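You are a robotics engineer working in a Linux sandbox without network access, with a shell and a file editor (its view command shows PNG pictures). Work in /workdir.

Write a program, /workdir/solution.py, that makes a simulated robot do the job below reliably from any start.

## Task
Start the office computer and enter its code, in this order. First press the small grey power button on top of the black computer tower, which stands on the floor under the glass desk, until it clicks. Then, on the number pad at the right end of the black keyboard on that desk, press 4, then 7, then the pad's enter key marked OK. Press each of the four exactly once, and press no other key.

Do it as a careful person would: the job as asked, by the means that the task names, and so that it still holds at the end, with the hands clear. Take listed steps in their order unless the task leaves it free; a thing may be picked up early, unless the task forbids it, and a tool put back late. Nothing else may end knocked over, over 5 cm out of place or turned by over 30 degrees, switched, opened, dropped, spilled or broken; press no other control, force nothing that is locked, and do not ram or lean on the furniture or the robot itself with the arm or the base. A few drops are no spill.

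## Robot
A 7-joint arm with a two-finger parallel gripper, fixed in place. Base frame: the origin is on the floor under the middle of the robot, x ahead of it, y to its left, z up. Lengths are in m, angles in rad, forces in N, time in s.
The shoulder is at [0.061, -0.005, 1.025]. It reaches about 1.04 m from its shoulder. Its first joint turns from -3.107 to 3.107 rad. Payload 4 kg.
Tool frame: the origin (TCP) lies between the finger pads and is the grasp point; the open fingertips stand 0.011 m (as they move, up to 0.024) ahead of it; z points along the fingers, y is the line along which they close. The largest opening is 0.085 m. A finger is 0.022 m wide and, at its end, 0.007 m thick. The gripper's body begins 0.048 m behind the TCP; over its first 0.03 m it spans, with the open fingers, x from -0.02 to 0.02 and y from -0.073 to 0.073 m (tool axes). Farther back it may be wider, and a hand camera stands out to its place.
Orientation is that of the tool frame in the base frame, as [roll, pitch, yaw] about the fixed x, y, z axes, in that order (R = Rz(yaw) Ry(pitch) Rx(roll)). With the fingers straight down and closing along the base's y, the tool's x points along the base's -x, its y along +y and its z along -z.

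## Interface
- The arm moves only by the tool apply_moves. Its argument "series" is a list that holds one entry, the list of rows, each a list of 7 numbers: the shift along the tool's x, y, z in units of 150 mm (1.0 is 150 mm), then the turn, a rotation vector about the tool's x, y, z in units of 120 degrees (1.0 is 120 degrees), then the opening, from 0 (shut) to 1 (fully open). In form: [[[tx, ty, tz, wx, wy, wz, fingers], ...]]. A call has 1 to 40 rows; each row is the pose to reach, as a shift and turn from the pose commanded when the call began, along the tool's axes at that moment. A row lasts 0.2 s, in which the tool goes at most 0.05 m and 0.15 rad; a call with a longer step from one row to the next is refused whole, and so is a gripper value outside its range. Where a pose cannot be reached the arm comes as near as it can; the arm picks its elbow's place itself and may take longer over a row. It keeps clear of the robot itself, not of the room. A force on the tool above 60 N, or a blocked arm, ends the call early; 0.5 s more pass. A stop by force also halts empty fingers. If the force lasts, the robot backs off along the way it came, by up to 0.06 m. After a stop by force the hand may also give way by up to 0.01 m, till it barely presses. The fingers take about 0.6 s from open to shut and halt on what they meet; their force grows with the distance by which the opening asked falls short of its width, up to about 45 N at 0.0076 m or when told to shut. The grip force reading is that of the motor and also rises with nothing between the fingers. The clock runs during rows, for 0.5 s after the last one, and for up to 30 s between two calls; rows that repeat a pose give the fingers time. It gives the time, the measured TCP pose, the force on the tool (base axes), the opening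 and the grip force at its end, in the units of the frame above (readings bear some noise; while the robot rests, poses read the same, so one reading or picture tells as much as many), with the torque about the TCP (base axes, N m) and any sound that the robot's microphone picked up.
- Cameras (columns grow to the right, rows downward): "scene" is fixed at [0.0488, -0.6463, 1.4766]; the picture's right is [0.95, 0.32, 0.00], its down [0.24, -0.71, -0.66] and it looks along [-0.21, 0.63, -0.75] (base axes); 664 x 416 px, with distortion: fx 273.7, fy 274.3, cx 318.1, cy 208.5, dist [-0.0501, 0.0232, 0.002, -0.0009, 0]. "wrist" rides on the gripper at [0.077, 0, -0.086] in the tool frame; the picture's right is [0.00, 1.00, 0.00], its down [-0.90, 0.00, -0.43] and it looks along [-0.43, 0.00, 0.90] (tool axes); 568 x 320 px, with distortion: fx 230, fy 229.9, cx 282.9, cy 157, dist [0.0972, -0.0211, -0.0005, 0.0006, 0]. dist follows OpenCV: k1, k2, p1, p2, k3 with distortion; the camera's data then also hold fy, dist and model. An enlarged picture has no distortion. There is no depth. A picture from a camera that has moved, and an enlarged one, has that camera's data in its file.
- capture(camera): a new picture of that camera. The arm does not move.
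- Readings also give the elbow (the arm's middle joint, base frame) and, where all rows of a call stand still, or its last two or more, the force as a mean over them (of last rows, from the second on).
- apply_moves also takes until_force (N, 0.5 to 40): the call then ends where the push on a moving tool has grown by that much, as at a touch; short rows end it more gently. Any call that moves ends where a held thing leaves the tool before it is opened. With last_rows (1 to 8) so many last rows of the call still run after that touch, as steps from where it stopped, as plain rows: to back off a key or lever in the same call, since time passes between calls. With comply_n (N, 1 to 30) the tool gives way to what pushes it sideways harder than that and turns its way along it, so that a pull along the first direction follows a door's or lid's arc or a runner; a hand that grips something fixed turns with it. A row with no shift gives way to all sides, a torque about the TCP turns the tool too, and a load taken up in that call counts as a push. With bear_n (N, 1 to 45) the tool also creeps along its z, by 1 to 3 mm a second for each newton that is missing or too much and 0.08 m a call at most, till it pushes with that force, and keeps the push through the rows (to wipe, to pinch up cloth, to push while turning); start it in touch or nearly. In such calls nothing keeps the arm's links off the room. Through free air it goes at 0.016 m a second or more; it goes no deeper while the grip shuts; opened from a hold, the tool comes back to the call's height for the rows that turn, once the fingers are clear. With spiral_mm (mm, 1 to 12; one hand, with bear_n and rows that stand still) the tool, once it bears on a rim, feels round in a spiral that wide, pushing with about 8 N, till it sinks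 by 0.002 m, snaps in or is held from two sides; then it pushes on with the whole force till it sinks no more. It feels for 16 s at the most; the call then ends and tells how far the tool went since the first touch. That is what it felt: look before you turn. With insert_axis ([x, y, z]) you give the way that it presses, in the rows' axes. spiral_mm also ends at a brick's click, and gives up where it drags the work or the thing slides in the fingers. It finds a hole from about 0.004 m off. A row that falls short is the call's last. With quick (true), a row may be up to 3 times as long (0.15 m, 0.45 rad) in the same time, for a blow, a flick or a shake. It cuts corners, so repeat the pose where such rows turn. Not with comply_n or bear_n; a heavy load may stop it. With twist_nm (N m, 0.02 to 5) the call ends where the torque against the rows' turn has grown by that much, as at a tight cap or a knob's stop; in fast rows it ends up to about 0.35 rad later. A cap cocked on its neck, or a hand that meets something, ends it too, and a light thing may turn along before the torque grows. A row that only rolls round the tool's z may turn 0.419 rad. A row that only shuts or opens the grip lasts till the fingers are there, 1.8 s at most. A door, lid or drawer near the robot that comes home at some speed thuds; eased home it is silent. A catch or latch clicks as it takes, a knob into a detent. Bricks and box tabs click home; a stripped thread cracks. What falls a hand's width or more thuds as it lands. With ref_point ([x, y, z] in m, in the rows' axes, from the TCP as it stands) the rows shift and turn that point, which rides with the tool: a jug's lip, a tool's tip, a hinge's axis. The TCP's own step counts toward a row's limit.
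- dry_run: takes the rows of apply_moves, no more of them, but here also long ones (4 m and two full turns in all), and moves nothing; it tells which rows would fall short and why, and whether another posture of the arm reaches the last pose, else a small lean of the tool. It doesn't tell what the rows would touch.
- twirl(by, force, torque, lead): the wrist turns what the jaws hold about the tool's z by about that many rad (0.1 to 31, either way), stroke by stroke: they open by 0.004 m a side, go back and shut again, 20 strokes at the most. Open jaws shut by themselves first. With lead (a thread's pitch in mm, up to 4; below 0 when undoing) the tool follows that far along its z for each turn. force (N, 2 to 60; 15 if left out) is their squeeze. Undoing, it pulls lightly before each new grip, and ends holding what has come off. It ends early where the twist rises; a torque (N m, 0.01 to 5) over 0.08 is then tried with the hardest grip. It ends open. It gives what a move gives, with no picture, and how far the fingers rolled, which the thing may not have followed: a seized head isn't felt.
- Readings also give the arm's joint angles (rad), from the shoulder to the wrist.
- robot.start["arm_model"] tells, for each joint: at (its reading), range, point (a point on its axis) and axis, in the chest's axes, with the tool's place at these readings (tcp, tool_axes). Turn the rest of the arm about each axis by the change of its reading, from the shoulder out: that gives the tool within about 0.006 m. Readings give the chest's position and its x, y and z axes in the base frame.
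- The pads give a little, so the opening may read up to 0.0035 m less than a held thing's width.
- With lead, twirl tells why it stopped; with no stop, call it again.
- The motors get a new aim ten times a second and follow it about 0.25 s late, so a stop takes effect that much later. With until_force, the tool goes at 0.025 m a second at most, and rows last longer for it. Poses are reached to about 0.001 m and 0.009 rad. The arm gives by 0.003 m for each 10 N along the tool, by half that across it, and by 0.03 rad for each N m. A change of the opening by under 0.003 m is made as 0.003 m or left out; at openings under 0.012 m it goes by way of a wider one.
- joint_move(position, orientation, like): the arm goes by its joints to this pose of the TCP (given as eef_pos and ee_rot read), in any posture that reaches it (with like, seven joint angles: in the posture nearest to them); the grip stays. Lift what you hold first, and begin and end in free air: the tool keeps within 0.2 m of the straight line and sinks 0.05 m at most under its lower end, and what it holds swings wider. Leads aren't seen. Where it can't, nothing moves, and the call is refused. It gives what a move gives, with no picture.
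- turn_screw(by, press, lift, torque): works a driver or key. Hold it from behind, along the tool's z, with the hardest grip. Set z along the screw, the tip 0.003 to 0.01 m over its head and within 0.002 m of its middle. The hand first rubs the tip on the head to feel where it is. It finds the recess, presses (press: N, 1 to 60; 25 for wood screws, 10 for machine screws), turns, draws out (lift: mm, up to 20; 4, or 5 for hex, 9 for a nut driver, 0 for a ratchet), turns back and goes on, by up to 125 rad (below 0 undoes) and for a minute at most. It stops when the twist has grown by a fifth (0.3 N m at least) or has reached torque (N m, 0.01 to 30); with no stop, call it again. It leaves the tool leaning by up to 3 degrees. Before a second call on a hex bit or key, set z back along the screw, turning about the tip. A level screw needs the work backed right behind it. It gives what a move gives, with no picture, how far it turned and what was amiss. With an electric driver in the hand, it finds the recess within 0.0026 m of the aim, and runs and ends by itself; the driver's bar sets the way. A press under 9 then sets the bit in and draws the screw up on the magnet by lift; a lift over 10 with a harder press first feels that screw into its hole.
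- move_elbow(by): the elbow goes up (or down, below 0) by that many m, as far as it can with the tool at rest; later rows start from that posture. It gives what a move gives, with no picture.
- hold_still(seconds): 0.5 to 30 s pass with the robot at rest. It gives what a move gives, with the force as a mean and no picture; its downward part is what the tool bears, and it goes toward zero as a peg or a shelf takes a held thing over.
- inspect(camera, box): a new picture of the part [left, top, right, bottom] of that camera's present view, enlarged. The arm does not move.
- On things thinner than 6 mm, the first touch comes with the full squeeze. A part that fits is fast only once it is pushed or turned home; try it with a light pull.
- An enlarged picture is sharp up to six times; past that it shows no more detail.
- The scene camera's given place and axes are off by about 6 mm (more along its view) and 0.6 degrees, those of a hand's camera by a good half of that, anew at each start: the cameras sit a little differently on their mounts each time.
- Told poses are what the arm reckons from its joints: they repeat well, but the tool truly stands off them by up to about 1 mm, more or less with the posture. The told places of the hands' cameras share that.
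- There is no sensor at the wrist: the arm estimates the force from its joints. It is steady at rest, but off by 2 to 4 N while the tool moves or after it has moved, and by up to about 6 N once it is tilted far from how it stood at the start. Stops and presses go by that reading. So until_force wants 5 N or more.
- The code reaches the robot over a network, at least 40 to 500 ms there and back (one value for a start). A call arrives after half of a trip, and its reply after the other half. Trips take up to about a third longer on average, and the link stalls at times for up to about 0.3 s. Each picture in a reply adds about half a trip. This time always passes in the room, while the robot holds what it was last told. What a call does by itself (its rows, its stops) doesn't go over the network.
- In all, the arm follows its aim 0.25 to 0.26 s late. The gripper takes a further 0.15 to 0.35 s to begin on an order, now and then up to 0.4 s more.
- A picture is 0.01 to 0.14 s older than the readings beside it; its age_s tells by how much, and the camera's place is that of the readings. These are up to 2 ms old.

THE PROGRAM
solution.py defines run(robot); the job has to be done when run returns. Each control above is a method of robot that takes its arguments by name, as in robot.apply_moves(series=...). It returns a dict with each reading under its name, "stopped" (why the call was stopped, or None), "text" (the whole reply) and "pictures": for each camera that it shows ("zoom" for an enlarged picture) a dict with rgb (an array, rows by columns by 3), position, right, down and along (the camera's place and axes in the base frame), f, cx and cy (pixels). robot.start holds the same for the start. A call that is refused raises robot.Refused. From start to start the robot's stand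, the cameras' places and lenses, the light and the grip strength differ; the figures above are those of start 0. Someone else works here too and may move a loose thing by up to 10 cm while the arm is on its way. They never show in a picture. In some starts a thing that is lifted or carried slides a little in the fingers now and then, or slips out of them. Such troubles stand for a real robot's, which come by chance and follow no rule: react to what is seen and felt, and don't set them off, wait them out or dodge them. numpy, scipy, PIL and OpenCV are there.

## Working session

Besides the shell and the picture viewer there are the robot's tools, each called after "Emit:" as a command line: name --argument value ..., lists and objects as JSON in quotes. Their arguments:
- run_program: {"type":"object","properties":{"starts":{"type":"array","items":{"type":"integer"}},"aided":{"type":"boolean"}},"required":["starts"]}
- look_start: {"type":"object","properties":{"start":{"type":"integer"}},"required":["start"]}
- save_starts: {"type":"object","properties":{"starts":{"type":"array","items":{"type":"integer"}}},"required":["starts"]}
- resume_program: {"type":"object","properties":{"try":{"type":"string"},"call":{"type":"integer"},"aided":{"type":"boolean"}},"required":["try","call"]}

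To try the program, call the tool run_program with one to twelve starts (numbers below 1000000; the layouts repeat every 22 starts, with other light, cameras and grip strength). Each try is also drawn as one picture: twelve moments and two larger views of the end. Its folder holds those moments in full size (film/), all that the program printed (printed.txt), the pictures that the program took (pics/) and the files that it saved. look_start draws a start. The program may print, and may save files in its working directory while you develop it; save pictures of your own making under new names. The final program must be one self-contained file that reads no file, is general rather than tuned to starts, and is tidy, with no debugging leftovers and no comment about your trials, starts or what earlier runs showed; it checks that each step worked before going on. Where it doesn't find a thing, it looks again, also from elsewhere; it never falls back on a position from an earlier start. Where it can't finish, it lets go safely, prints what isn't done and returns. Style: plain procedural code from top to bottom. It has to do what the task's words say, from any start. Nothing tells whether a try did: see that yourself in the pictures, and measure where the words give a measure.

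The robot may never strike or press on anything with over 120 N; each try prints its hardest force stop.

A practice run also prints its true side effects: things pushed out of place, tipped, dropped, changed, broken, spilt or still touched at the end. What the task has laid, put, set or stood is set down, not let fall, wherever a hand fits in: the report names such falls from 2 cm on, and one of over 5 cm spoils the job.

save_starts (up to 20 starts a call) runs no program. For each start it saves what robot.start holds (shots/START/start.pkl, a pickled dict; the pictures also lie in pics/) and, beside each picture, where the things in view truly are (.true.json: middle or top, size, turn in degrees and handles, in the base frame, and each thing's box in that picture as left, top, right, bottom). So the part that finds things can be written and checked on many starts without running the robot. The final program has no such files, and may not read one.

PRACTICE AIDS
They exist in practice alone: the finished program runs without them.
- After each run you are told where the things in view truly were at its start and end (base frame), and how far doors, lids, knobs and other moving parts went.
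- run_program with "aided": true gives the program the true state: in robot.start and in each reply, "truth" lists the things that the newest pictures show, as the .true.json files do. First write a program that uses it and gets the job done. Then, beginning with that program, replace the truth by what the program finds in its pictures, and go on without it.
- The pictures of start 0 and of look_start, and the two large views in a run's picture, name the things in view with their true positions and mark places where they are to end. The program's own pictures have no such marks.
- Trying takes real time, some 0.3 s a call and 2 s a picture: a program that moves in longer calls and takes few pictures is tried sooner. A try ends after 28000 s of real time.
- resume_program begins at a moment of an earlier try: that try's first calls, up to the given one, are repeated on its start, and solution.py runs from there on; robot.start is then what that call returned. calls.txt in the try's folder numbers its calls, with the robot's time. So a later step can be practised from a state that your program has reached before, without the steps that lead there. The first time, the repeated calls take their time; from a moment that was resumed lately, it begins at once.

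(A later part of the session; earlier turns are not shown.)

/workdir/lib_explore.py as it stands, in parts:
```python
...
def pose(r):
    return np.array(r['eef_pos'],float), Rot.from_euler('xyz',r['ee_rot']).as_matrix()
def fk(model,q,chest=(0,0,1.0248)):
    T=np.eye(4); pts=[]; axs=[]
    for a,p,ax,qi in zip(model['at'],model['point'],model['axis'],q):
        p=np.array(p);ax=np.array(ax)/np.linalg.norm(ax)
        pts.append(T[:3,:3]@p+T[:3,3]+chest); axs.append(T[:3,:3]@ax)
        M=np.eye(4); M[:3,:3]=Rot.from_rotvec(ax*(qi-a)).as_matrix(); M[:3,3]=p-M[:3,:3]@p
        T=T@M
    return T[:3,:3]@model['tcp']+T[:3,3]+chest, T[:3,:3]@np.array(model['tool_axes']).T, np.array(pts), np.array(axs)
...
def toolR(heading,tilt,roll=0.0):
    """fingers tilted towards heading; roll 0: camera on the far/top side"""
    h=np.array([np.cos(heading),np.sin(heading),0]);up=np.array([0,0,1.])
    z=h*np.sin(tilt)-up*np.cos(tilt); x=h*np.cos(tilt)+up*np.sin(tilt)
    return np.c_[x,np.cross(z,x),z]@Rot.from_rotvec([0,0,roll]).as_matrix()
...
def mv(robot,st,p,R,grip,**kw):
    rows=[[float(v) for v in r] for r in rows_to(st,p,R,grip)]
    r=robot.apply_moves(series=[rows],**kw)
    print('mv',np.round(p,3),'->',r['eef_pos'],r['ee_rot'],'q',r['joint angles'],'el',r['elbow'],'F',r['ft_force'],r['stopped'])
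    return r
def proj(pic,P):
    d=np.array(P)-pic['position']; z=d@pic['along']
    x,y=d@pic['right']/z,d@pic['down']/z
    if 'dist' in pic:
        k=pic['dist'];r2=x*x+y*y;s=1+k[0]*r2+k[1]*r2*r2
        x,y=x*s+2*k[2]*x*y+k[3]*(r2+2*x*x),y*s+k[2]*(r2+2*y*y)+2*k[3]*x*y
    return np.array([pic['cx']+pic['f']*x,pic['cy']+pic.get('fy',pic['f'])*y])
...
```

View /workdir/pics/a.png

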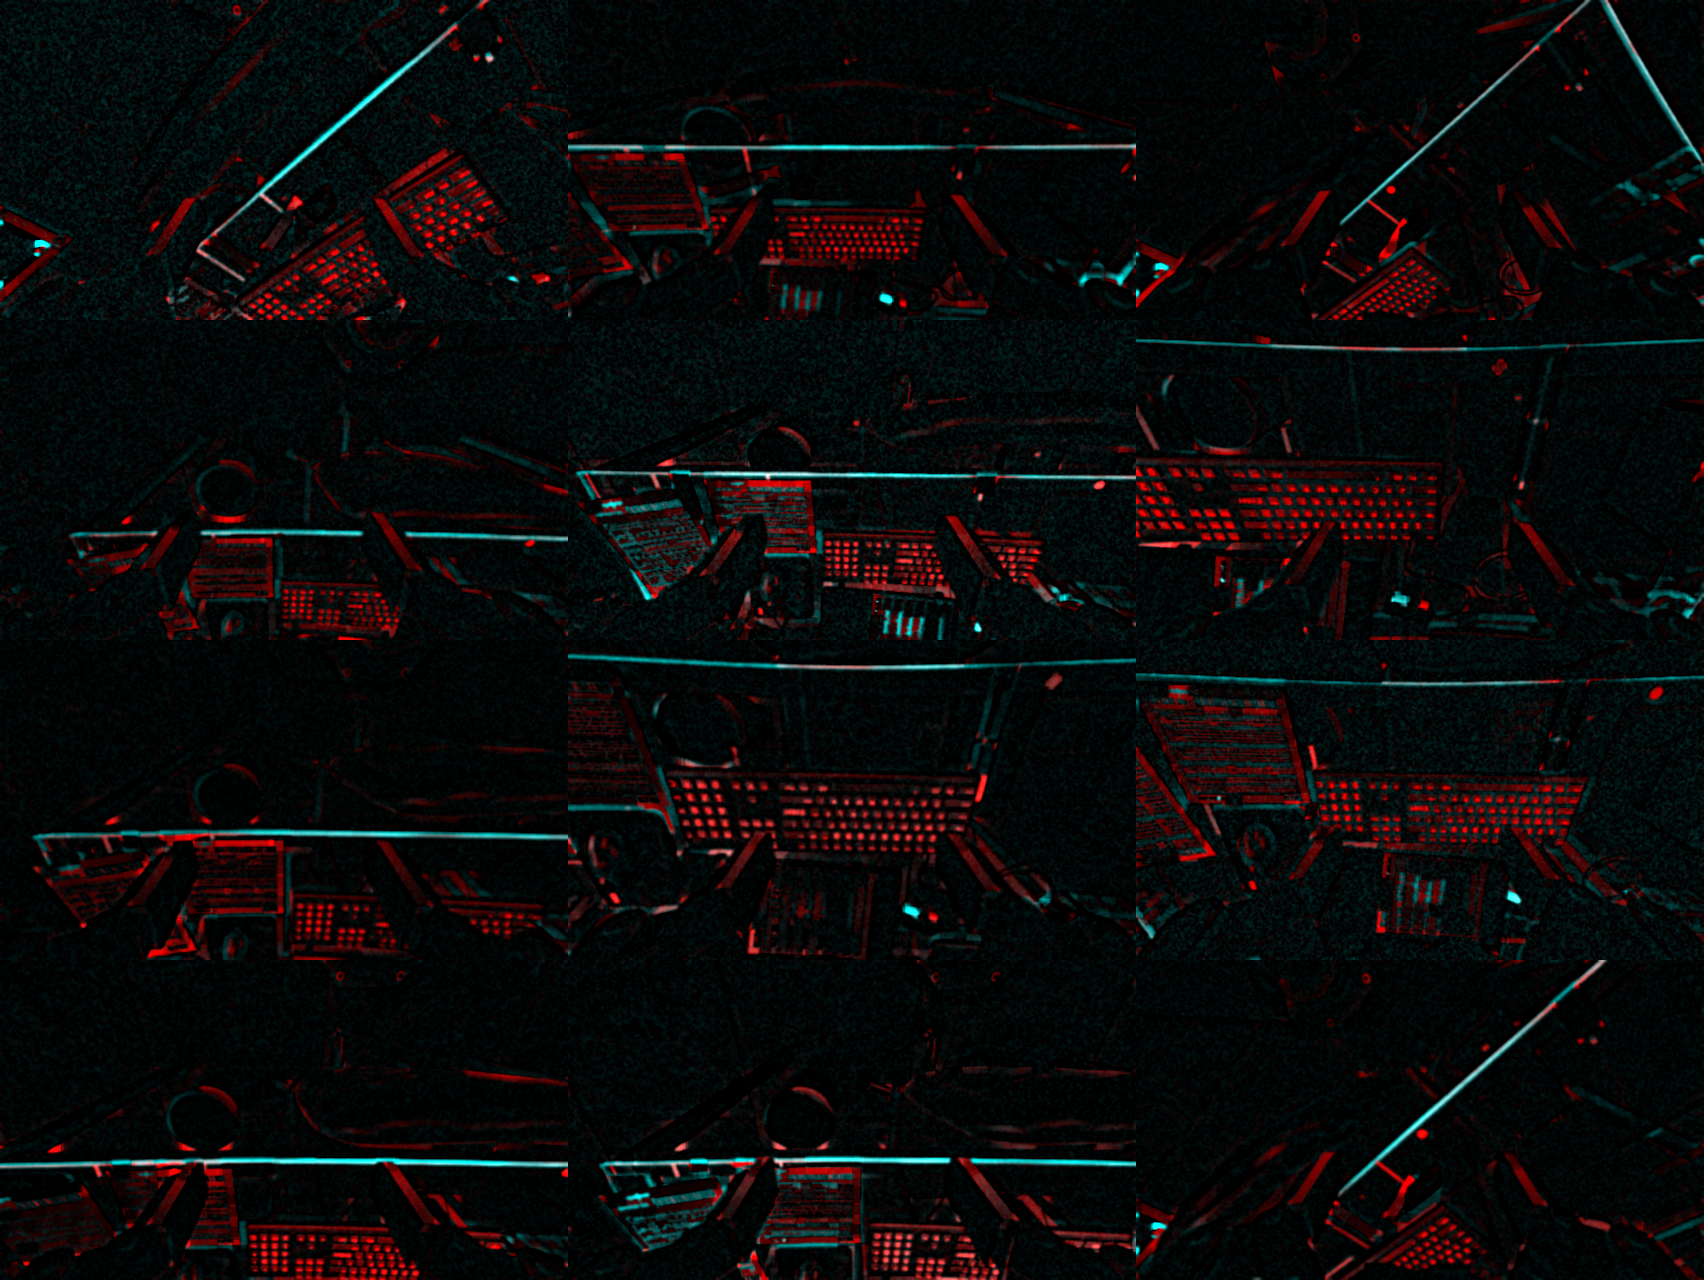

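```bash
cd /workdir; cat > lib2.py <<'E'
from scipy.optimize import least_squares
TIP=np.array([-0.011,0,0.024])
def solve(m,p,R,toward):
    lo,hi=np.array(m['range']).T
    P0,R0,J,_=fk(m,m['at'])
    sh=J[1]; upper=np.linalg.norm(J[3]-J[1]); fore=np.linalg.norm(J[5]-J[3])
    w=p+R@R0.T@(J[5]-P0)
    D=np.linalg.norm(w-sh); a=(w-sh)/D
    along=(upper**2-fore**2+D*D)/(2*D)
    side=toward-a*(toward@a); side/=np.linalg.norm(side)
    el=sh+a*along+side*np.sqrt(max(0,upper**2-along**2))
    def f(q):
        P,Rr,pts,_=fk(m,q)
        return np.r_[(P-p)*10,Rot.from_matrix(Rr@R.T).as_rotvec()*3,(pts[3]-el)*1.0]
    out=[]
    for bend in (0.8,-0.8):
        s=np.array([np.arctan2(w[1]-sh[1],w[0]-sh[0]),np.arccos((el-sh)[2]/upper),0,1.6,0,bend,0])
        r=least_squares(f,s,bounds=(lo+.05,hi-.05))
        out.append((r.cost*1000+abs(r.x[4])+abs(r.x[6]),r.x))
    return min(out,key=lambda t:t[0])[1]
def go(robot,tip,R,toward):
    p=np.array(tip)-R@TIP
    q=solve(robot.start['arm_model'],p,R,np.array(toward,float))
    r=robot.joint_move(position=p.tolist(),orientation=Rot.from_matrix(R).as_euler('xyz').tolist(),like=q.tolist())
    print('go',np.round(q,2),'->',r['joint angles'],'el',r['elbow'],'err',np.round((np.array(r['eef_pos'])-p)*1000,1),r['clock'],r['ft_force'],r['stopped'])
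    return r
def tip_of(r):
    p,R=pose(r); return p+R@TIP
def short(r):
    return ' ; '.join(l for l in r['text'].split('\n') if not l.startswith(('chest','joint','elbow','grasp','gripper')))
def vert(robot,st,dzs,**kw):
    p,R=pose(st)
    rows=[[*(R.T@[0,0,dz]/0.15).tolist(),0,0,0,0] for dz in dzs]
    r=robot.apply_moves(series=[rows],**kw)
    print('vert tip',np.round(tip_of(r),4),short(r),[(t['name'],t['now']) for t in r.get('truth',[]) if abs(t.get('now',0))>1e-4])
    return r
E
cat lib_explore.py lib2.py > solution.py; cat >> solution.py <<'E'
def run(robot):
    st=robot.start
    d=np.radians
    p,R=pose(st)
    st=mv(robot,st,[p[0],p[1],1.08],R,0)
    B=[t for t in robot.start['truth'] if t['name']=='computer power key'][0]['handles'][0]
    K=[t for t in robot.start['truth'] if t['name']=='keypad four key'][0]['handles'][0]
    h=d(45) if B[0]<0.4 else 0
    n=np.array([np.cos(h),np.sin(h),0]); l=np.array([-n[1],n[0],0]); up=np.array([0,0,1.])
    E=np.array(B)*[1,1,0]-0.094*n
    path=[(-.15,1.0,10),(-.16,.76,18),(-.15,.50,18),(-.05,.43,30),(.03,.42,42),(.094,.385,45)]
    tw=[n*.3+l*.3+up]*2+[n+l*1.0+up]*4
    for (u,z,t),w in zip(path,tw):
        st=go(robot,E+u*n+z*up,toolR(h,d(t)),w)
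    st=vert(robot,st,[-0.003,-0.006,-0.008])
    for i in range(12):
        st=vert(robot,st,[-0.0007]*3)
        if st['ft_force'][2]>12: break
    st=vert(robot,st,[0.01,0.02]); print(st.keys())
    for (u,z,t),w in list(zip(path,tw))[-2::-1]:
        st=go(robot,E+u*n+z*up,toolR(h,d(t)),w)
    st=go(robot,np.array(K)+[0,0,0.25]-0.1*n,toolR(h,d(25.5)),up)
    st=go(robot,np.array(K)+[0,0,0.01],toolR(h,d(25.5)),up)
    st=vert(robot,st,[-0.003,-0.006,-0.008])
    for i in range(12):
        st=vert(robot,st,[-0.0007]*3)
        if st['ft_force'][2]>8: break
    st=vert(robot,st,[0.01,0.02])
E
```

```text
(no output)
```

Emit:
run_program --starts '[3]' --aided true

```text
start 3: the program ran to its end; ended at 84 s after 42 calls; force stops 0; side effects: none; picture: runs/005_start3/film.png
truly, at the start (base frame, m): computer power key middle [0.248, 0.587, 0.373], slid to -0.0 (shut 0.0, open 0.002); keypad four key middle [0.74, 0.22, 0.768], slid to -0.0 (shut 0.0, open 0.002); keypad seven key middle [0.755, 0.234, 0.768], slid to -0.0 (shut 0.0, open 0.002); keypad enter key middle [0.764, 0.166, 0.768], slid to -0.0 (shut 0.0, open 0.002)
truly, at the end (base frame, m): keypad four key middle [0.74, 0.22, 0.768], slid to -0.0 (shut 0.0, open 0.002); keypad seven key middle [0.755, 0.234, 0.768], slid to -0.0 (shut 0.0, open 0.002); keypad enter key middle [0.764, 0.166, 0.768], slid to -0.0 (shut 0.0, open 0.002); keypad five key middle [0.753, 0.207, 0.768], slid to -0.0 (shut 0.0, open 0.002); keypad one key middle [0.725, 0.206, 0.768], slid to -0.0 (shut 0.0, open 0.002); keypad two key middle [0.738, 0.192, 0.768], slid to -0.0 (shut 0.0, open 0.002); keypad eight key middle [0.768, 0.221, 0.768], slid to -0.0 (shut 0.0, open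 0.002); keypad six key middle [0.766, 0.193, 0.768], slid to -0.0 (shut 0.0, open 0.002); keypad zero key middle [0.71, 0.192, 0.768], slid to -0.0 (shut 0.0, open 0.002); keypad three key middle [0.751, 0.179, 0.768], slid to -0.0 (shut 0.0, open 0.002); keypad nine key middle [0.781, 0.207, 0.768], slid to -0.0 (shut 0.0, open 0.002); keypad clear key middle [0.749, 0.151, 0.768], slid to -0.0 (shut 0.0, open 0.002); wide return key middle [0.668, 0.294, 0.768], slid to -0.0 (shut 0.0, open 0.002); keyboard middle [0.643, 0.334, 0.76], turned -46.0 degrees; number row zero key middle [0.654, 0.368, 0.768], slid to -0.0 (shut 0.0, open 0.002); number row nine key middle [0.641, 0.382, 0.768], slid to -0.0 (shut 0.0, open 0.002)
truly, parts that move: computer power key slides from 0 (shut) to 2 (open) mm: -0 at the start, -0 to 2 on the way, -0 at the end; keypad four key slides from 0 (shut) to 2 (open) mm: -0 at the start, -0 to 2 on the way, -0 at the end; keypad seven key slides from 0 (shut) to 2 (open) mm: -0 at the start, -0 to -0 on the way, -0 at the end; keypad enter key slides from 0 (shut) to 2 (open) mm: -0 at the start, -0 to -0 on the way, -0 at the end; desk chair seat turns from 0 (shut) to 360 (open) degrees: 0 at the start, 0 to 0 on the way, 0 at the end; desk chair fifth castor turns from 0 (shut) to 360 (open) degrees: 0 at the start, 0 to 0 on the way, 0 at the end; desk chair fifth castor wheel turns from 0 (shut) to 360 (open) degrees: -0 at the start, -0 to -0 on the way, -0 at the end; keypad zero key slides from 0 (shut) to 2 (open) mm: -0 at the start, -0 to -0 on the way, -0 at the end
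2, 0.18, -0.42] []
vert tip [0.74   0.22   0.7711] clock: 70.9 ; eef_pos: [0.7397, 0.2197, 0.7975] ; ee_rot: [-3.14, -0.447, 0.784] ; ft_force: [1.7, 1.4, -0.4] ; mean force: [1.6, 1.49, -0.46] ; moment: [-0.04, 0.25, -0.34] []
vert tip [0.7403 0.2201 0.7707] clock: 72.2 ; eef_pos: [0.74, 0.2197, 0.7971] ; ee_rot: [-3.14, -0.449, 0.785] ; ft_force: [1.7, 1.6, 0.4] ; mean force: [1.54, 1.56, 0.28] ; moment: [-0.05, 0.19, -0.36] []
vert tip [0.7402 0.2197 0.7705] clock: 73.5 ; eef_pos: [0.7399, 0.2194, 0.7969] ; ee_rot: [-3.14, -0.447, 0.784] ; ft_force: [1.6, 1.7, 1.7] ; mean force: [1.38, 1.61, 1.43] ; moment: [-0.06, 0.22, -0.35] [('keypad four key', 0.0002)]
vert tip [0.7402 0.2197 0.7702] clock: 74.8 ; eef_pos: [0.7399, 0.2194, 0.7966] ; ee_rot: [-3.14, -0.447, 0.784] ; ft_force: [1.7, 1.9, 1.9] ; mean force: [1.54, 1.8, 1.83] ; moment: [-0.05, 0.21, -0.35] [('keypad four key', 0.0004)]
vert tip [0.7401 0.22   0.7698] clock: 76.1 ; eef_pos: [0.7398, 0.2196, 0.7962] ; ee_rot: [-3.14, -0.449, 0.785] ; ft_force: [1.2, 1.9, 3.3] ; mean force: [1.12, 1.92, 3.29] ; moment: [-0.07, 0.2, -0.35] [('keypad four key', 0.0011)]
vert tip [0.7401 0.22   0.7695] clock: 77.4 ; eef_pos: [0.7398, 0.2196, 0.7959] ; ee_rot: [-3.14, -0.449, 0.785] ; ft_force: [0.9, 1.8, 3.9] ; mean force: [0.87, 1.88, 3.67] ; moment: [-0.08, 0.21, -0.35] ; heard: click [('keypad four key', 0.0013)]
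vert tip [0.7401 0.22   0.7694] clock: 78.7 ; eef_pos: [0.7398, 0.2196, 0.7958] ; ee_rot: [-3.14, -0.449, 0.785] ; ft_force: [0.8, 1.7, 3.9] ; mean force: [0.8, 1.82, 3.93] ; moment: [-0.06, 0.21, -0.34] [('keypad four key', 0.0014)]
vert tip [0.7402 0.2199 0.7687] clock: 80.0 ; eef_pos: [0.7399, 0.2195, 0.7951] ; ee_rot: [-3.14, -0.449, 0.785] ; ft_force: [0.0, 1.4, 4.5] ; mean force: [0.01, 1.42, 4.54] ; moment: [-0.05, 0.16, -0.38] [('keypad four key', 0.002)]
vert tip [0.7402 0.2199 0.7686] clock: 81.4 ; eef_pos: [0.7399, 0.2195, 0.795] ; ee_rot: [-3.14, -0.449, 0.785] ; ft_force: [-0.3, 1.3, 5.4] ; mean force: [-0.34, 1.28, 5.23] ; moment: [-0.06, 0.19, -0.36] [('keypad four key', 0.002)]
vert tip [0.7402 0.2199 0.7686] clock: 82.7 ; eef_pos: [0.7399, 0.2195, 0.795] ; ee_rot: [-3.14, -0.449, 0.785] ; ft_force: [-1.0, 1.1, 6.5] ; mean force: [-0.85, 1.13, 6.13] ; moment: [-0.06, 0.18, -0.37] [('keypad four key', 0.002)]
vert tip [0.7399 0.2193 0.7847] clock: 83.8 ; eef_pos: [0.7396, 0.219, 0.8111] ; ee_rot: [-3.14, -0.447, 0.784] ; ft_force: [1.4, 3.8, -1.4] ; moment: [-0.38, 0.18, -0.54] []
```

```bash
cd /workdir; cat $(ls -d runs/* | tail -1)/printed.txt | cut -c1-330
```

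```text
mv [0.155 0.459 1.08 ] -> [0.1549, 0.4591, 1.0807] [3.138, 0.0, -3.142] q [1.36, 0.377, -0.007, 1.278, 0.002, 1.485, 1.777] el [0.098, 0.15, 1.416] F [1.6, 0.0, -1.7] None
go [ 1.48  0.21 -0.16  1.71  0.18  1.12 -0.93] -> [1.484, 0.213, -0.166, 1.705, 0.19, 1.119, -0.93] el [0.073, 0.087, 1.4359] err [0.  0.3 0.3] 10.0 [0.5, 1.4, -1.8] None
go [ 1.65  0.6  -0.12  2.18  1.08  0.37 -1.97] -> [1.667, 0.597, -0.096, 2.182, 1.068, 0.361, -1.969] el [0.0431, 0.2349, 1.373] err [-0.1 -0.6  0.2] 13.9 [0.8, 1.2, -1.1] None
go [ 1.63  1.33 -0.1   2.   -0.74 -0.51 -0.15] -> [1.63, 1.325, -0.096, 1.997, -0.73, -0.506, -0.161] el [0.041, 0.408, 1.1278] err [-0.  -0.5 -0.1] 20.0 [0.8, 2.6, -0.9] None
go [ 1.61  1.55 -0.03  1.74 -0.71 -0.65 -0.14] -> [1.613, 1.548, -0.03, 1.738, -0.712, -0.648, -0.141] el [0.048, 0.421, 1.0349] err [-0.3  0.5 -0.5] 21.6 [-1.1, 3.1, -2.5] None
go [ 1.59  1.66 -0.    1.58 -0.74 -0.8  -0.09] -> [1.587, 1.658, -0.002, 1.58, -0.733, -0.801, -0.098] el [0.0591, 0.4189, 0.9882] err [ 0.1 -0.3  0. ] 22.9 [1.4, 4.1, -1.5] None
go [ 1.54  1.77  0.05  1.33 -0.76 -0.72 -0.01] -> [1.55, 1.766, 0.059, 1.33, -0.773, -0.71, -0.012] el [0.074, 0.412, 0.942] err [ 0.  -0.4 -0.4] 24.5 [0.0, 4.0, 0.3] None
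vert tip [0.248  0.5873 0.3768] clock: 25.8 ; eef_pos: [0.2415, 0.5809, 0.4016] ; ee_rot: [3.139, -0.784, 0.783] ; ft_force: [0.8, 3.5, -1.7] ; moment: [-0.18, 0.02, -0.64] []
vert tip [0.2478 0.5869 0.3757] clock: 27.1 ; eef_pos: [0.2413, 0.5805, 0.4005] ; ee_rot: [3.139, -0.784, 0.783] ; ft_force: [1.0, 4.1, -1.9] ; mean force: [0.95, 3.94, -1.73] ; moment: [-0.25, 0.02, -0.71] []
vert tip [0.2478 0.587  0.3758] clock: 28.4 ; eef_pos: [0.2413, 0.5806, 0.4006] ; ee_rot: [3.139, -0.784, 0.783] ; ft_force: [1.0, 4.1, -1.9] ; mean force: [1.0, 4.14, -1.9] ; moment: [-0.23, 0.0, -0.71] []
vert tip [0.2479 0.587  0.3747] clock: 29.7 ; eef_pos: [0.2414, 0.5806, 0.3995] ; ee_rot: [3.139, -0.784, 0.783] ; ft_force: [0.8, 4.7, -1.6] ; mean force: [0.79, 4.69, -1.67] ; moment: [-0.37, 0.04, -0.73] []
vert tip [0.2479 0.5874 0.3743] clock: 31.0 ; eef_pos: [0.2414, 0.5809, 0.3991] ; ee_rot: [3.14, -0.785, 0.784] ; ft_force: [0.6, 5.2, -0.3] ; mean force: [0.56, 4.84, -0.46] ; moment: [-0.32, 0.01, -0.7] [('computer power key', 0.0003)]
vert tip [0.2479 0.587  0.374 ] clock: 32.3 ; eef_pos: [0.2414, 0.5805, 0.3988] ; ee_rot: [3.14, -0.785, 0.784] ; ft_force: [0.5, 5.3, -0.1] ; mean force: [0.61, 5.22, -0.18] ; moment: [-0.33, 0.0, -0.71] [('computer power key', 0.0005)]
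vert tip [0.248  0.5872 0.3732] clock: 33.6 ; eef_pos: [0.2415, 0.5807, 0.398] ; ee_rot: [3.14, -0.785, 0.784] ; ft_force: [1.0, 4.9, 0.0] ; mean force: [0.85, 4.9, 0.05] ; moment: [-0.31, 0.01, -0.67] [('computer power key', 0.0011)]
vert tip [0.248  0.5869 0.3724] clock: 35.0 ; eef_pos: [0.2414, 0.5805, 0.3972] ; ee_rot: [3.138, -0.785, 0.784] ; ft_force: [0.7, 4.6, 0.8] ; mean force: [0.55, 4.48, 0.72] ; moment: [-0.39, -0.06, -0.7] ; heard: click [('computer power key', 0.002)]
vert tip [0.248  0.5869 0.3724] clock: 36.2 ; eef_pos: [0.2414, 0.5805, 0.3972] ; ee_rot: [3.138, -0.785, 0.784] ; ft_force: [0.5, 4.3, 1.7] ; mean force: [0.55, 4.21, 1.7] ; moment: [-0.4, -0.06, -0.71] [('computer power key', 0.002)]
vert tip [0.248  0.5869 0.3723] clock: 37.6 ; eef_pos: [0.2414, 0.5805, 0.3971] ; ee_rot: [3.138, -0.785, 0.784] ; ft_force: [0.2, 3.3, 3.7] ; mean force: [0.24, 3.23, 3.69] ; moment: [-0.41, -0.06, -0.71] [('computer power key', 0.002)]
vert tip [0.248  0.5869 0.3723] clock: 38.9 ; eef_pos: [0.2414, 0.5805, 0.3971] ; ee_rot: [3.138, -0.785, 0.784] ; ft_force: [0.3, 3.4, 3.7] ; mean force: [0.28, 3.34, 3.73] ; moment: [-0.43, -0.07, -0.71] [('computer power key', 0.002)]
vert tip [0.248  0.587  0.3723] clock: 40.2 ; eef_pos: [0.2414, 0.5805, 0.397] ; ee_rot: [3.138, -0.787, 0.784] ; ft_force: [0.0, 2.2, 5.9] ; mean force: [0.02, 2.27, 5.79] ; moment: [-0.42, -0.08, -0.71] [('computer power key', 0.002)]
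vert tip [0.248  0.587  0.3722] clock: 41.5 ; eef_pos: [0.2414, 0.5805, 0.3969] ; ee_rot: [3.138, -0.787, 0.784] ; ft_force: [-0.3, 1.2, 7.9] ; mean force: [-0.29, 1.21, 7.97] ; moment: [-0.43, -0.09, -0.71] [('computer power key', 0.002)]
vert tip [0.2485 0.5867 0.3887] clock: 42.7 ; eef_pos: [0.242, 0.5803, 0.4135] ; ee_rot: [3.14, -0.784, 0.785] ; ft_force: [1.0, 4.8, -2.7] ; moment: [-0.19, 0.02, -0.69] []
dict_keys(['stopped', 'text', 'clock', 'eef_pos', 'ee_rot', 'ft_force', 'moment', 'gripper_width', 'grasp_force', 'joint angles', 'elbow', "joints allow a turn about the tool's z of", 'chest position', 'chest axes', 'truth', 'pictures'])
go [ 1.59  1.66 -0.    1.58 -0.74 -0.8  -0.09] -> [1.593, 1.658, -0.002, 1.578, -0.744, -0.806, -0.093] el [0.056, 0.419, 0.988] err [-0.6  0.1  0.7] 44.3 [0.5, 3.2, -1.8] None
go [ 1.61  1.55 -0.03  1.74 -0.71 -0.65 -0.14] -> [1.609, 1.546, -0.03, 1.742, -0.705, -0.649, -0.145] el [0.0489, 0.4211, 1.035] err [-0.6 -0.3  0.1] 45.8 [0.8, 4.1, -1.4] None
go [ 1.63  1.33 -0.1   2.   -0.74 -0.51 -0.15] -> [1.618, 1.325, -0.113, 1.998, -0.745, -0.517, -0.134] el [0.0459, 0.408, 1.128] err [-0.4 -0.5  0.5] 47.5 [0.5, 2.2, -1.6] None
go [ 1.65  0.6  -0.12  2.18  1.08  0.37 -1.97] -> [1.655, 0.597, -0.106, 2.18, 1.065, 0.363, -1.958] el [0.0461, 0.235, 1.3729] err [0.2 0.3 0.3] 53.7 [1.7, 2.2, -1.6] None
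go [ 1.48  0.21 -0.16  1.71  0.18  1.12 -0.93] -> [1.463, 0.213, -0.19, 1.703, 0.195, 1.121, -0.941] el [0.0751, 0.087, 1.4359] err [0.  0.2 1. ] 57.6 [1.3, 1.5, -2.4] None
go [ 0.13  0.52  0.04  1.25 -0.35  1.04  0.82] -> [0.117, 0.52, 0.028, 1.257, -0.342, 1.037, 0.812] el [0.268, 0.019, 1.3898] err [ 0.1 -0.4  0. ] 63.5 [0.5, 2.6, -1.5] None
go [ 0.22  0.95  0.03  1.24 -0.46  0.62  0.91] -> [0.218, 0.951, 0.024, 1.241, -0.457, 0.618, 0.908] el [0.3959, 0.069, 1.2691] err [-0.2 -0.5 -0.8] 65.7 [0.6, 3.0, -0.9] None
vert tip [0.7398 0.2203 0.7725] clock: 67.0 ; eef_pos: [0.7395, 0.22, 0.7989] ; ee_rot: [-3.14, -0.447, 0.784] ; ft_force: [0.6, 1.8, -1.5] ; moment: [0.04, 0.07, -0.47] []
vert tip [0.7398 0.22   0.7716] clock: 68.3 ; eef_pos: [0.7395, 0.2197, 0.798] ; ee_rot: [-3.14, -0.447, 0.784] ; ft_force: [1.2, 2.1, -0.5] ; mean force: [0.92, 1.92, -0.98] ; moment: [-0.12, 0.18, -0.42] []
vert tip [0.74   0.22   0.7719] clock: 69.6 ; eef_pos: [0.7397, 0.2197, 0.7983] ; ee_rot: [-3.14, -0.447, 0.784] ; ft_force: [1.1, 2.0, -0.5] ; mean force: [1.22, 2.05, -0.5] ; moment: [-0.12, 0.18, -0.42] []
vert tip [0.74   0.22   0.7711] clock: 70.9 ; eef_pos: [0.7397, 0.2197, 0.7975] ; ee_rot: [-3.14, -0.447, 0.784] ; ft_force: [1.7, 1.4, -0.4] ; mean force: [1.6, 1.49, -0.46] ; moment: [-0.04, 0.25, -0.34] []
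vert tip [0.7403 0.2201 0.7707] clock: 72.2 ; eef_pos: [0.74, 0.2197, 0.7971] ; ee_rot: [-3.14, -0.449, 0.785] ; ft_force: [1.7, 1.6, 0.4] ; mean force: [1.54, 1.56, 0.28] ; moment: [-0.05, 0.19, -0.36] []
vert tip [0.7402 0.2197 0.7705] clock: 73.5 ; eef_pos: [0.7399, 0.2194, 0.7969] ; ee_rot: [-3.14, -0.447, 0.784] ; ft_force: [1.6, 1.7, 1.7] ; mean force: [1.38, 1.61, 1.43] ; moment: [-0.06, 0.22, -0.35] [('keypad four key', 0.0002)]
vert tip [0.7402 0.2197 0.7702] clock: 74.8 ; eef_pos: [0.7399, 0.2194, 0.7966] ; ee_rot: [-3.14, -0.447, 0.784] ; ft_force: [1.7, 1.9, 1.9] ; mean force: [1.54, 1.8, 1.83] ; moment: [-0.05, 0.21, -0.35] [('keypad four key', 0.0004)]
vert tip [0.7401 0.22   0.7698] clock: 76.1 ; eef_pos: [0.7398, 0.2196, 0.7962] ; ee_rot: [-3.14, -0.449, 0.785] ; ft_force: [1.2, 1.9, 3.3] ; mean force: [1.12, 1.92, 3.29] ; moment: [-0.07, 0.2, -0.35] [('keypad four key', 0.0011)]
vert tip [0.7401 0.22   0.7695] clock: 77.4 ; eef_pos: [0.7398, 0.2196, 0.7959] ; ee_rot: [-3.14, -0.449, 0.785] ; ft_force: [0.9, 1.8, 3.9] ; mean force: [0.87, 1.88, 3.67] ; moment: [-0.08, 0.21, -0.35] ; heard: click [('keypad four key', 0.0013)]
vert tip [0.7401 0.22   0.7694] clock: 78.7 ; eef_pos: [0.7398, 0.2196, 0.7958] ; ee_rot: [-3.14, -0.449, 0.785] ; ft_force: [0.8, 1.7, 3.9] ; mean force: [0.8, 1.82, 3.93] ; moment: [-0.06, 0.21, -0.34] [('keypad four key', 0.0014)]
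vert tip [0.7402 0.2199 0.7687] clock: 80.0 ; eef_pos: [0.7399, 0.2195, 0.7951] ; ee_rot: [-3.14, -0.449, 0.785] ; ft_force: [0.0, 1.4, 4.5] ; mean force: [0.01, 1.42, 4.54] ; moment: [-0.05, 0.16, -0.38] [('keypad four key', 0.002)]
vert tip [0.7402 0.2199 0.7686] clock: 81.4 ; eef_pos: [0.7399, 0.2195, 0.795] ; ee_rot: [-3.14, -0.449, 0.785] ; ft_force: [-0.3, 1.3, 5.4] ; mean force: [-0.34, 1.28, 5.23] ; moment: [-0.06, 0.19, -0.36] [('keypad four key', 0.002)]
vert tip [0.7402 0.2199 0.7686] clock: 82.7 ; eef_pos: [0.7399, 0.2195, 0.795] ; ee_rot: [-3.14, -0.449, 0.785] ; ft_force: [-1.0, 1.1, 6.5] ; mean force: [-0.85, 1.13, 6.13] ; moment: [-0.06, 0.18, -0.37] [('keypad four key', 0.002)]
vert tip [0.7399 0.2193 0.7847] clock: 83.8 ; eef_pos: [0.7396, 0.219, 0.8111] ; ee_rot: [-3.14, -0.447, 0.784] ; ft_force: [1.4, 3.8, -1.4] ; moment: [-0.38, 0.18, -0.54] []
```

```bash
cd /workdir; cat > v2.py <<'E'
from lib_explore import *
import json
def load(f):
    p=json.load(open(f+'.json')); p={k:(np.array(v) if isinstance(v,list) else v) for k,v in p.items()}
    p['rgb']=cv2.imread(f+'.png')[...,::-1].copy(); return p
def flat(pic,c,r,u,half,px):
    xs=np.arange(-half[0],half[0]+1)*px; ys=np.arange(-half[1],half[1]+1)*px
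    P=c+xs[None,:,None]*r-ys[:,None,None]*u
    uv=proj(pic,P.reshape(-1,3)).reshape(2,len(ys),len(xs)).astype(np.float32)
    return cv2.remap(pic['rgb'],uv[0],uv[1],cv2.INTER_LINEAR)
def grid(im,step):
    im=im.copy();h,w=im.shape[:2]
    for k in range(-40,41):
        for (a,b) in (((w//2+k*step,0),(w//2+k*step,h)),((0,h//2+k*step),(w,h//2+k*step))):
            o=im.copy();cv2.line(o,a,b,(255,0,0) if k==0 else (0,255,255),1);im=cv2.addWeighted(o,.3,im,.7,0)
    return im
if __name__=='__main__':
    for s in range(6):
        st=pickle.load(open(f'shots/{s}/start.pkl','rb')); p,R=pose(st); w=st['pictures']['wrist']
        A=np.array([w['right'],w['down'],w['along']]); print(np.round(R.T@(w['position']-p),4),np.round((A@R).ravel(),3),w['f'])
    out=[]
    for f in ('runs/003_start1/pics/010_zoom','runs/004_start4/pics/024_zoom'):
        pic=load(f);B=np.array([pic['right'],pic['down'],pic['along']])
        Rt=B.T@A@R; pt=pic['position']-Rt@R.T@(w['position']-p)
        out.append(grid(flat(pic,pt+Rt@[0.011,0,0],Rt[:,1],Rt[:,2],(250,400),0.0001),50))
    a=np.radians(-91);r=np.array([np.cos(a),np.sin(a),0]);u=np.array([-r[1],r[0],0])
    k=flat(load('runs/003_start1/pics/007_zoom'),np.array([.729,-.318,.771])+r*.028,r,u,(350,400),0.00015)
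    b=grid(flat(load('runs/004_start4/pics/020_zoom'),np.array([.64,.29,.375]),np.array([0,-1.,0]),np.array([1.,0,0]),(180,400),0.0001),50)
    cv2.imwrite('pics/a.png',np.hstack(out+[k,b])[...,::-1])
E
python3 v2.py
```

```text
[ 0.0764  0.0009 -0.0867] [ 0.     1.    -0.    -0.902 -0.    -0.431 -0.431  0.     0.902] 230.0
[ 0.0763  0.0011 -0.0865] [-0.     1.     0.    -0.903 -0.    -0.43  -0.43  -0.     0.903] 230.0
[ 0.0763  0.0011 -0.0871] [-0.     1.    -0.001 -0.903 -0.001 -0.429 -0.429  0.001  0.903] 230.0
[ 0.0766  0.001  -0.087 ] [ 0.001  1.    -0.001 -0.903  0.    -0.43  -0.43   0.001  0.903] 230.0
[ 0.0766  0.0009 -0.0865] [ 0.002  1.     0.    -0.903  0.002 -0.43  -0.43   0.001  0.903] 230.0
[ 0.0766  0.0011 -0.0868] [ 0.001  1.     0.001 -0.902  0.002 -0.432 -0.432 -0.001  0.902] 230.0
```

View /workdir/pics/a.png

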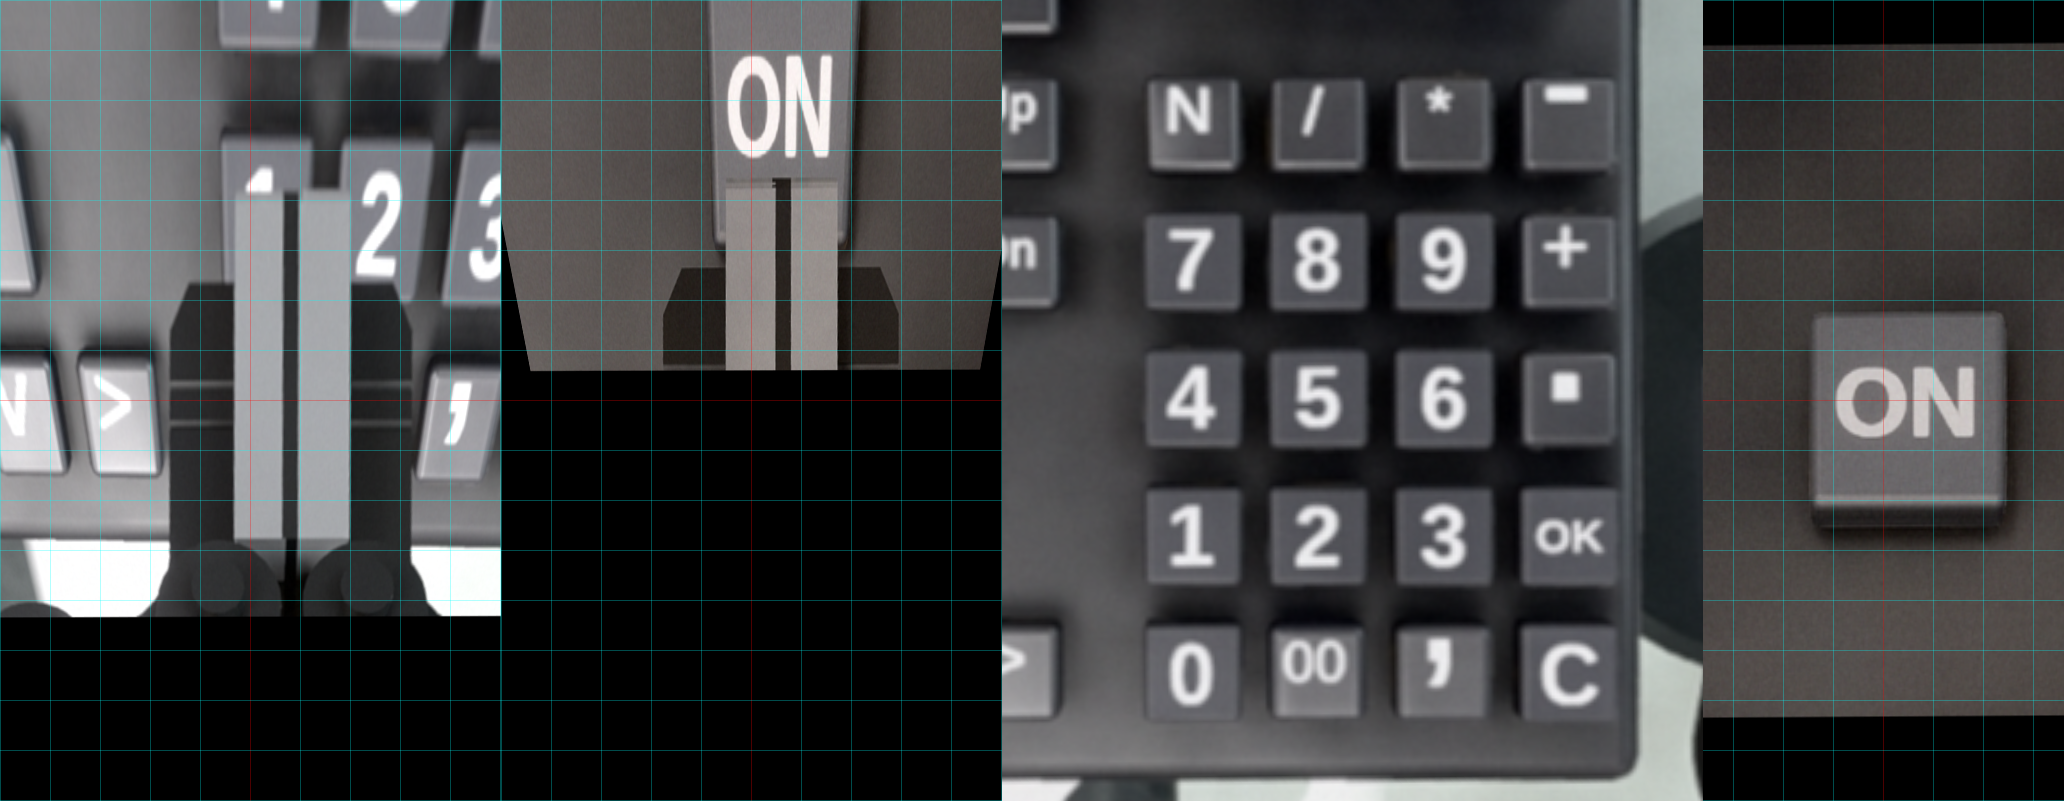

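```bash
cd /workdir; cat > part_head.py <<'E'
"""Switch on the computer under the glass desk, then enter 4, 7, OK on the number pad."""
import cv2
import numpy as np
from scipy.optimize import least_squares
from scipy.spatial.transform import Rotation

UP = np.array([0.0, 0.0, 1.0])
TIP = np.array([-0.011, 0.0, 0.024])        # lower edge of the shut fingertips, tool frame
CAMERA = np.array([0.0765, 0.001, -0.0868])  # wrist camera, tool frame
CAMERA_TILT = 25.5                          # hand tilt at which that camera looks straight down
E
cat > part_motion.py <<'E'


def turned(direction, degrees):
    return Rotation.from_euler("z", degrees, degrees=True).apply(direction)


def hand_axes(heading, tilt):
    """Tool axes with the fingers leaning toward heading and the camera on that side."""
    sin, cos = np.sin(np.radians(tilt)), np.cos(np.radians(tilt))
    x, z = heading * cos + UP * sin, heading * sin - UP * cos
    return np.column_stack([x, np.cross(z, x), z])


def tool_pose(reading):
    return np.array(reading["eef_pos"]), Rotation.from_euler("xyz", reading["ee_rot"]).as_matrix()


def posture(robot, tcp, axes, swing):
    """Joint angles for a tool pose: elbow up, swung aside by swing, wrist least twisted."""
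    model = robot.start["arm_model"]
    goal = tcp - robot.start["chest position"]
    low, high = np.array(model["range"]).T

    def misfit(angles):
        place, turn = np.array(model["tcp"]), np.array(model["tool_axes"]).T
        for joint in reversed(range(len(angles))):
            change = angles[joint] - model["at"][joint]
            step = Rotation.from_rotvec(np.array(model["axis"][joint]) * change).as_matrix()
            place = step @ (place - model["point"][joint]) + model["point"][joint]
            turn = step @ turn
        twist = Rotation.from_matrix(turn @ axes.T).as_rotvec()
        return np.r_[100 * (place - goal), 30 * twist, angles[2] - swing]

    bearing = np.arctan2(goal[1], goal[0])
    fits = [least_squares(misfit, [bearing, 0.8, swing, 1.6, 0.0, bend, roll],
                          bounds=(low + 0.05, high - 0.05), max_nfev=60)
            for bend, roll in ((0.8, 0.0), (-0.8, 0.0), (0.8, 2.5), (0.8, -2.5))]
    return min(fits, key=lambda fit: 100 * fit.cost + abs(fit.x[4])).x


def go(robot, place, axes, point=TIP, swing=0.0):
    """Bring a point of the tool to place. Tells whether the arm had a way there."""
    tcp = place - axes @ point
    for extra in (0.0, -0.2, 0.2):
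        angles = posture(robot, tcp, axes, swing + extra)
        try:
            reading = robot.joint_move(position=tcp.tolist(), like=angles.tolist(),
                                       orientation=Rotation.from_matrix(axes).as_euler("xyz").tolist())
        except robot.Refused as e:
            print('refused', e)
            continue
        print('go', np.round(place,3), np.round(angles,2), np.abs(angles-reading['joint angles']).max().round(2), np.round((tool_pose(reading)[0]-tcp)*1000,1), reading['clock'], reading['stopped'])
        if reading["stopped"]:
            raise RuntimeError("the arm was stopped: " + reading["stopped"])
        return True
    return False
E
cat part_head.py part_motion.py > solution.py; cat >> solution.py <<'E'
import pickle
LOG={}
def proj(pic,P):
    d=np.array(P)-pic['position']; z=d@pic['along']
    x,y=d@pic['right']/z,d@pic['down']/z
    k=pic['dist'];r2=x*x+y*y;s=1+k[0]*r2+k[1]*r2*r2
    return np.array([pic['cx']+pic['f']*x*s,pic['cy']+pic['fy']*y*s])
def wide(robot,tag):
    p=robot.capture(camera='wrist')['pictures']['wrist']; LOG[tag]=p; return p
def zoom(robot,tag,pic,P,mag):
    u,v=proj(pic,P); w,h=568/mag,320/mag
    l=np.clip(u-w/2,0,568-w);t=np.clip(v-h/2,0,320-h)
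    LOG[tag]=robot.inspect(camera='wrist',box=[int(l),int(t),int(l+w),int(t+h)])['pictures']['zoom']
def run(robot):
    p,R=tool_pose(robot.start)
    dz=1.08-p[2]
    robot.apply_moves(series=[[[*(R.T@UP*dz*k/4/0.15).tolist(),0,0,0,0] for k in range(1,5)]+[[*(R.T@UP*dz/0.15).tolist(),0,0,0,0]]*3])
    T={t['name']:t for t in robot.start['truth']}
    wide(robot,'first')
    sh=np.array([0.06,0,0])
    if 'computer power key' in T: B=np.array(T['computer power key']['handles'][0])
    else: B=np.array([0.59,0.29,0.375])
    n=turned([1.,0,0],45 if B[0]<0.4 else 0); l=np.cross(UP,n)
    E=B*[1,1,0]-0.094*n; F=E-l*((E-sh)@l)
    K=B+0.089*n-0.608*l+0.396*UP
    LOG['B']=B;LOG['n']=n
    near=hand_axes(-n,0)
    go(robot,F+0.25*l-0.06*n+1.09*UP,near,CAMERA); wide(robot,'edge1')
    go(robot,F+0.25*l-0.2*n+1.09*UP,near,CAMERA); w=wide(robot,'edge2')
    for i,v in enumerate((0,0.3,-0.3)): zoom(robot,f'tile{i}',w,F+(0.25+v)*l+0.07*n+0.4*UP,4)
    go(robot,E+0.12*l-0.2*n+1.09*UP,near,CAMERA); w=wide(robot,'second'); zoom(robot,'secondz',w,B,6)
    for i,v in enumerate((0.1,-0.1)):
        go(robot,E+v*l-0.1*n+1.09*UP,near,CAMERA); wide(robot,f'wall{i}')
    path=[(-.15,1.0,10,0),(-.16,.76,18,0),(-.15,.50,18,.1),(-.05,.43,30,.15),(.0,.42,40,.15),(.045,.41,45,.15)]
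    for i,(u,z,t,s) in enumerate(path):
        A=hand_axes(n,t); P=E+u*n+z*UP
        go(robot,P,A,swing=s)
        if i>=2:
            w=wide(robot,f'lane{i}')
            zoom(robot,f'pad{i}',w,P-A@TIP+A@[0.011,0,0.004],3)
            if i>=3: zoom(robot,f'btn{i}',w,B,5)
    for u,z,t,s in path[-2::-1]: go(robot,E+u*n+z*UP,hand_axes(n,t),swing=s)
    A=hand_axes(n,CAMERA_TILT)
    go(robot,F+0.13*n+1.15*UP,A,CAMERA); w=wide(robot,'desk')
    for i,v in enumerate((0,-0.3,0.3)): zoom(robot,f'ktile{i}',w,F+v*l+0.2*n+0.77*UP,2)
    C=K-0.028*l-0.01*n
    go(robot,C-0.045*n+0.18*UP,A,CAMERA); w=wide(robot,'close'); zoom(robot,'closez',w,C+0.015*n,2)
    go(robot,K+0.02*n+0.008*UP,A); w=wide(robot,'hover'); zoom(robot,'hoverz',w,K+0.055*n-0.03*-l,2)
    go(robot,C-0.045*n+0.25*UP,A,CAMERA)
    LOG['start']=robot.start
    pickle.dump(LOG,open('log.pkl','wb'))
E
```

```text
(no output)
```

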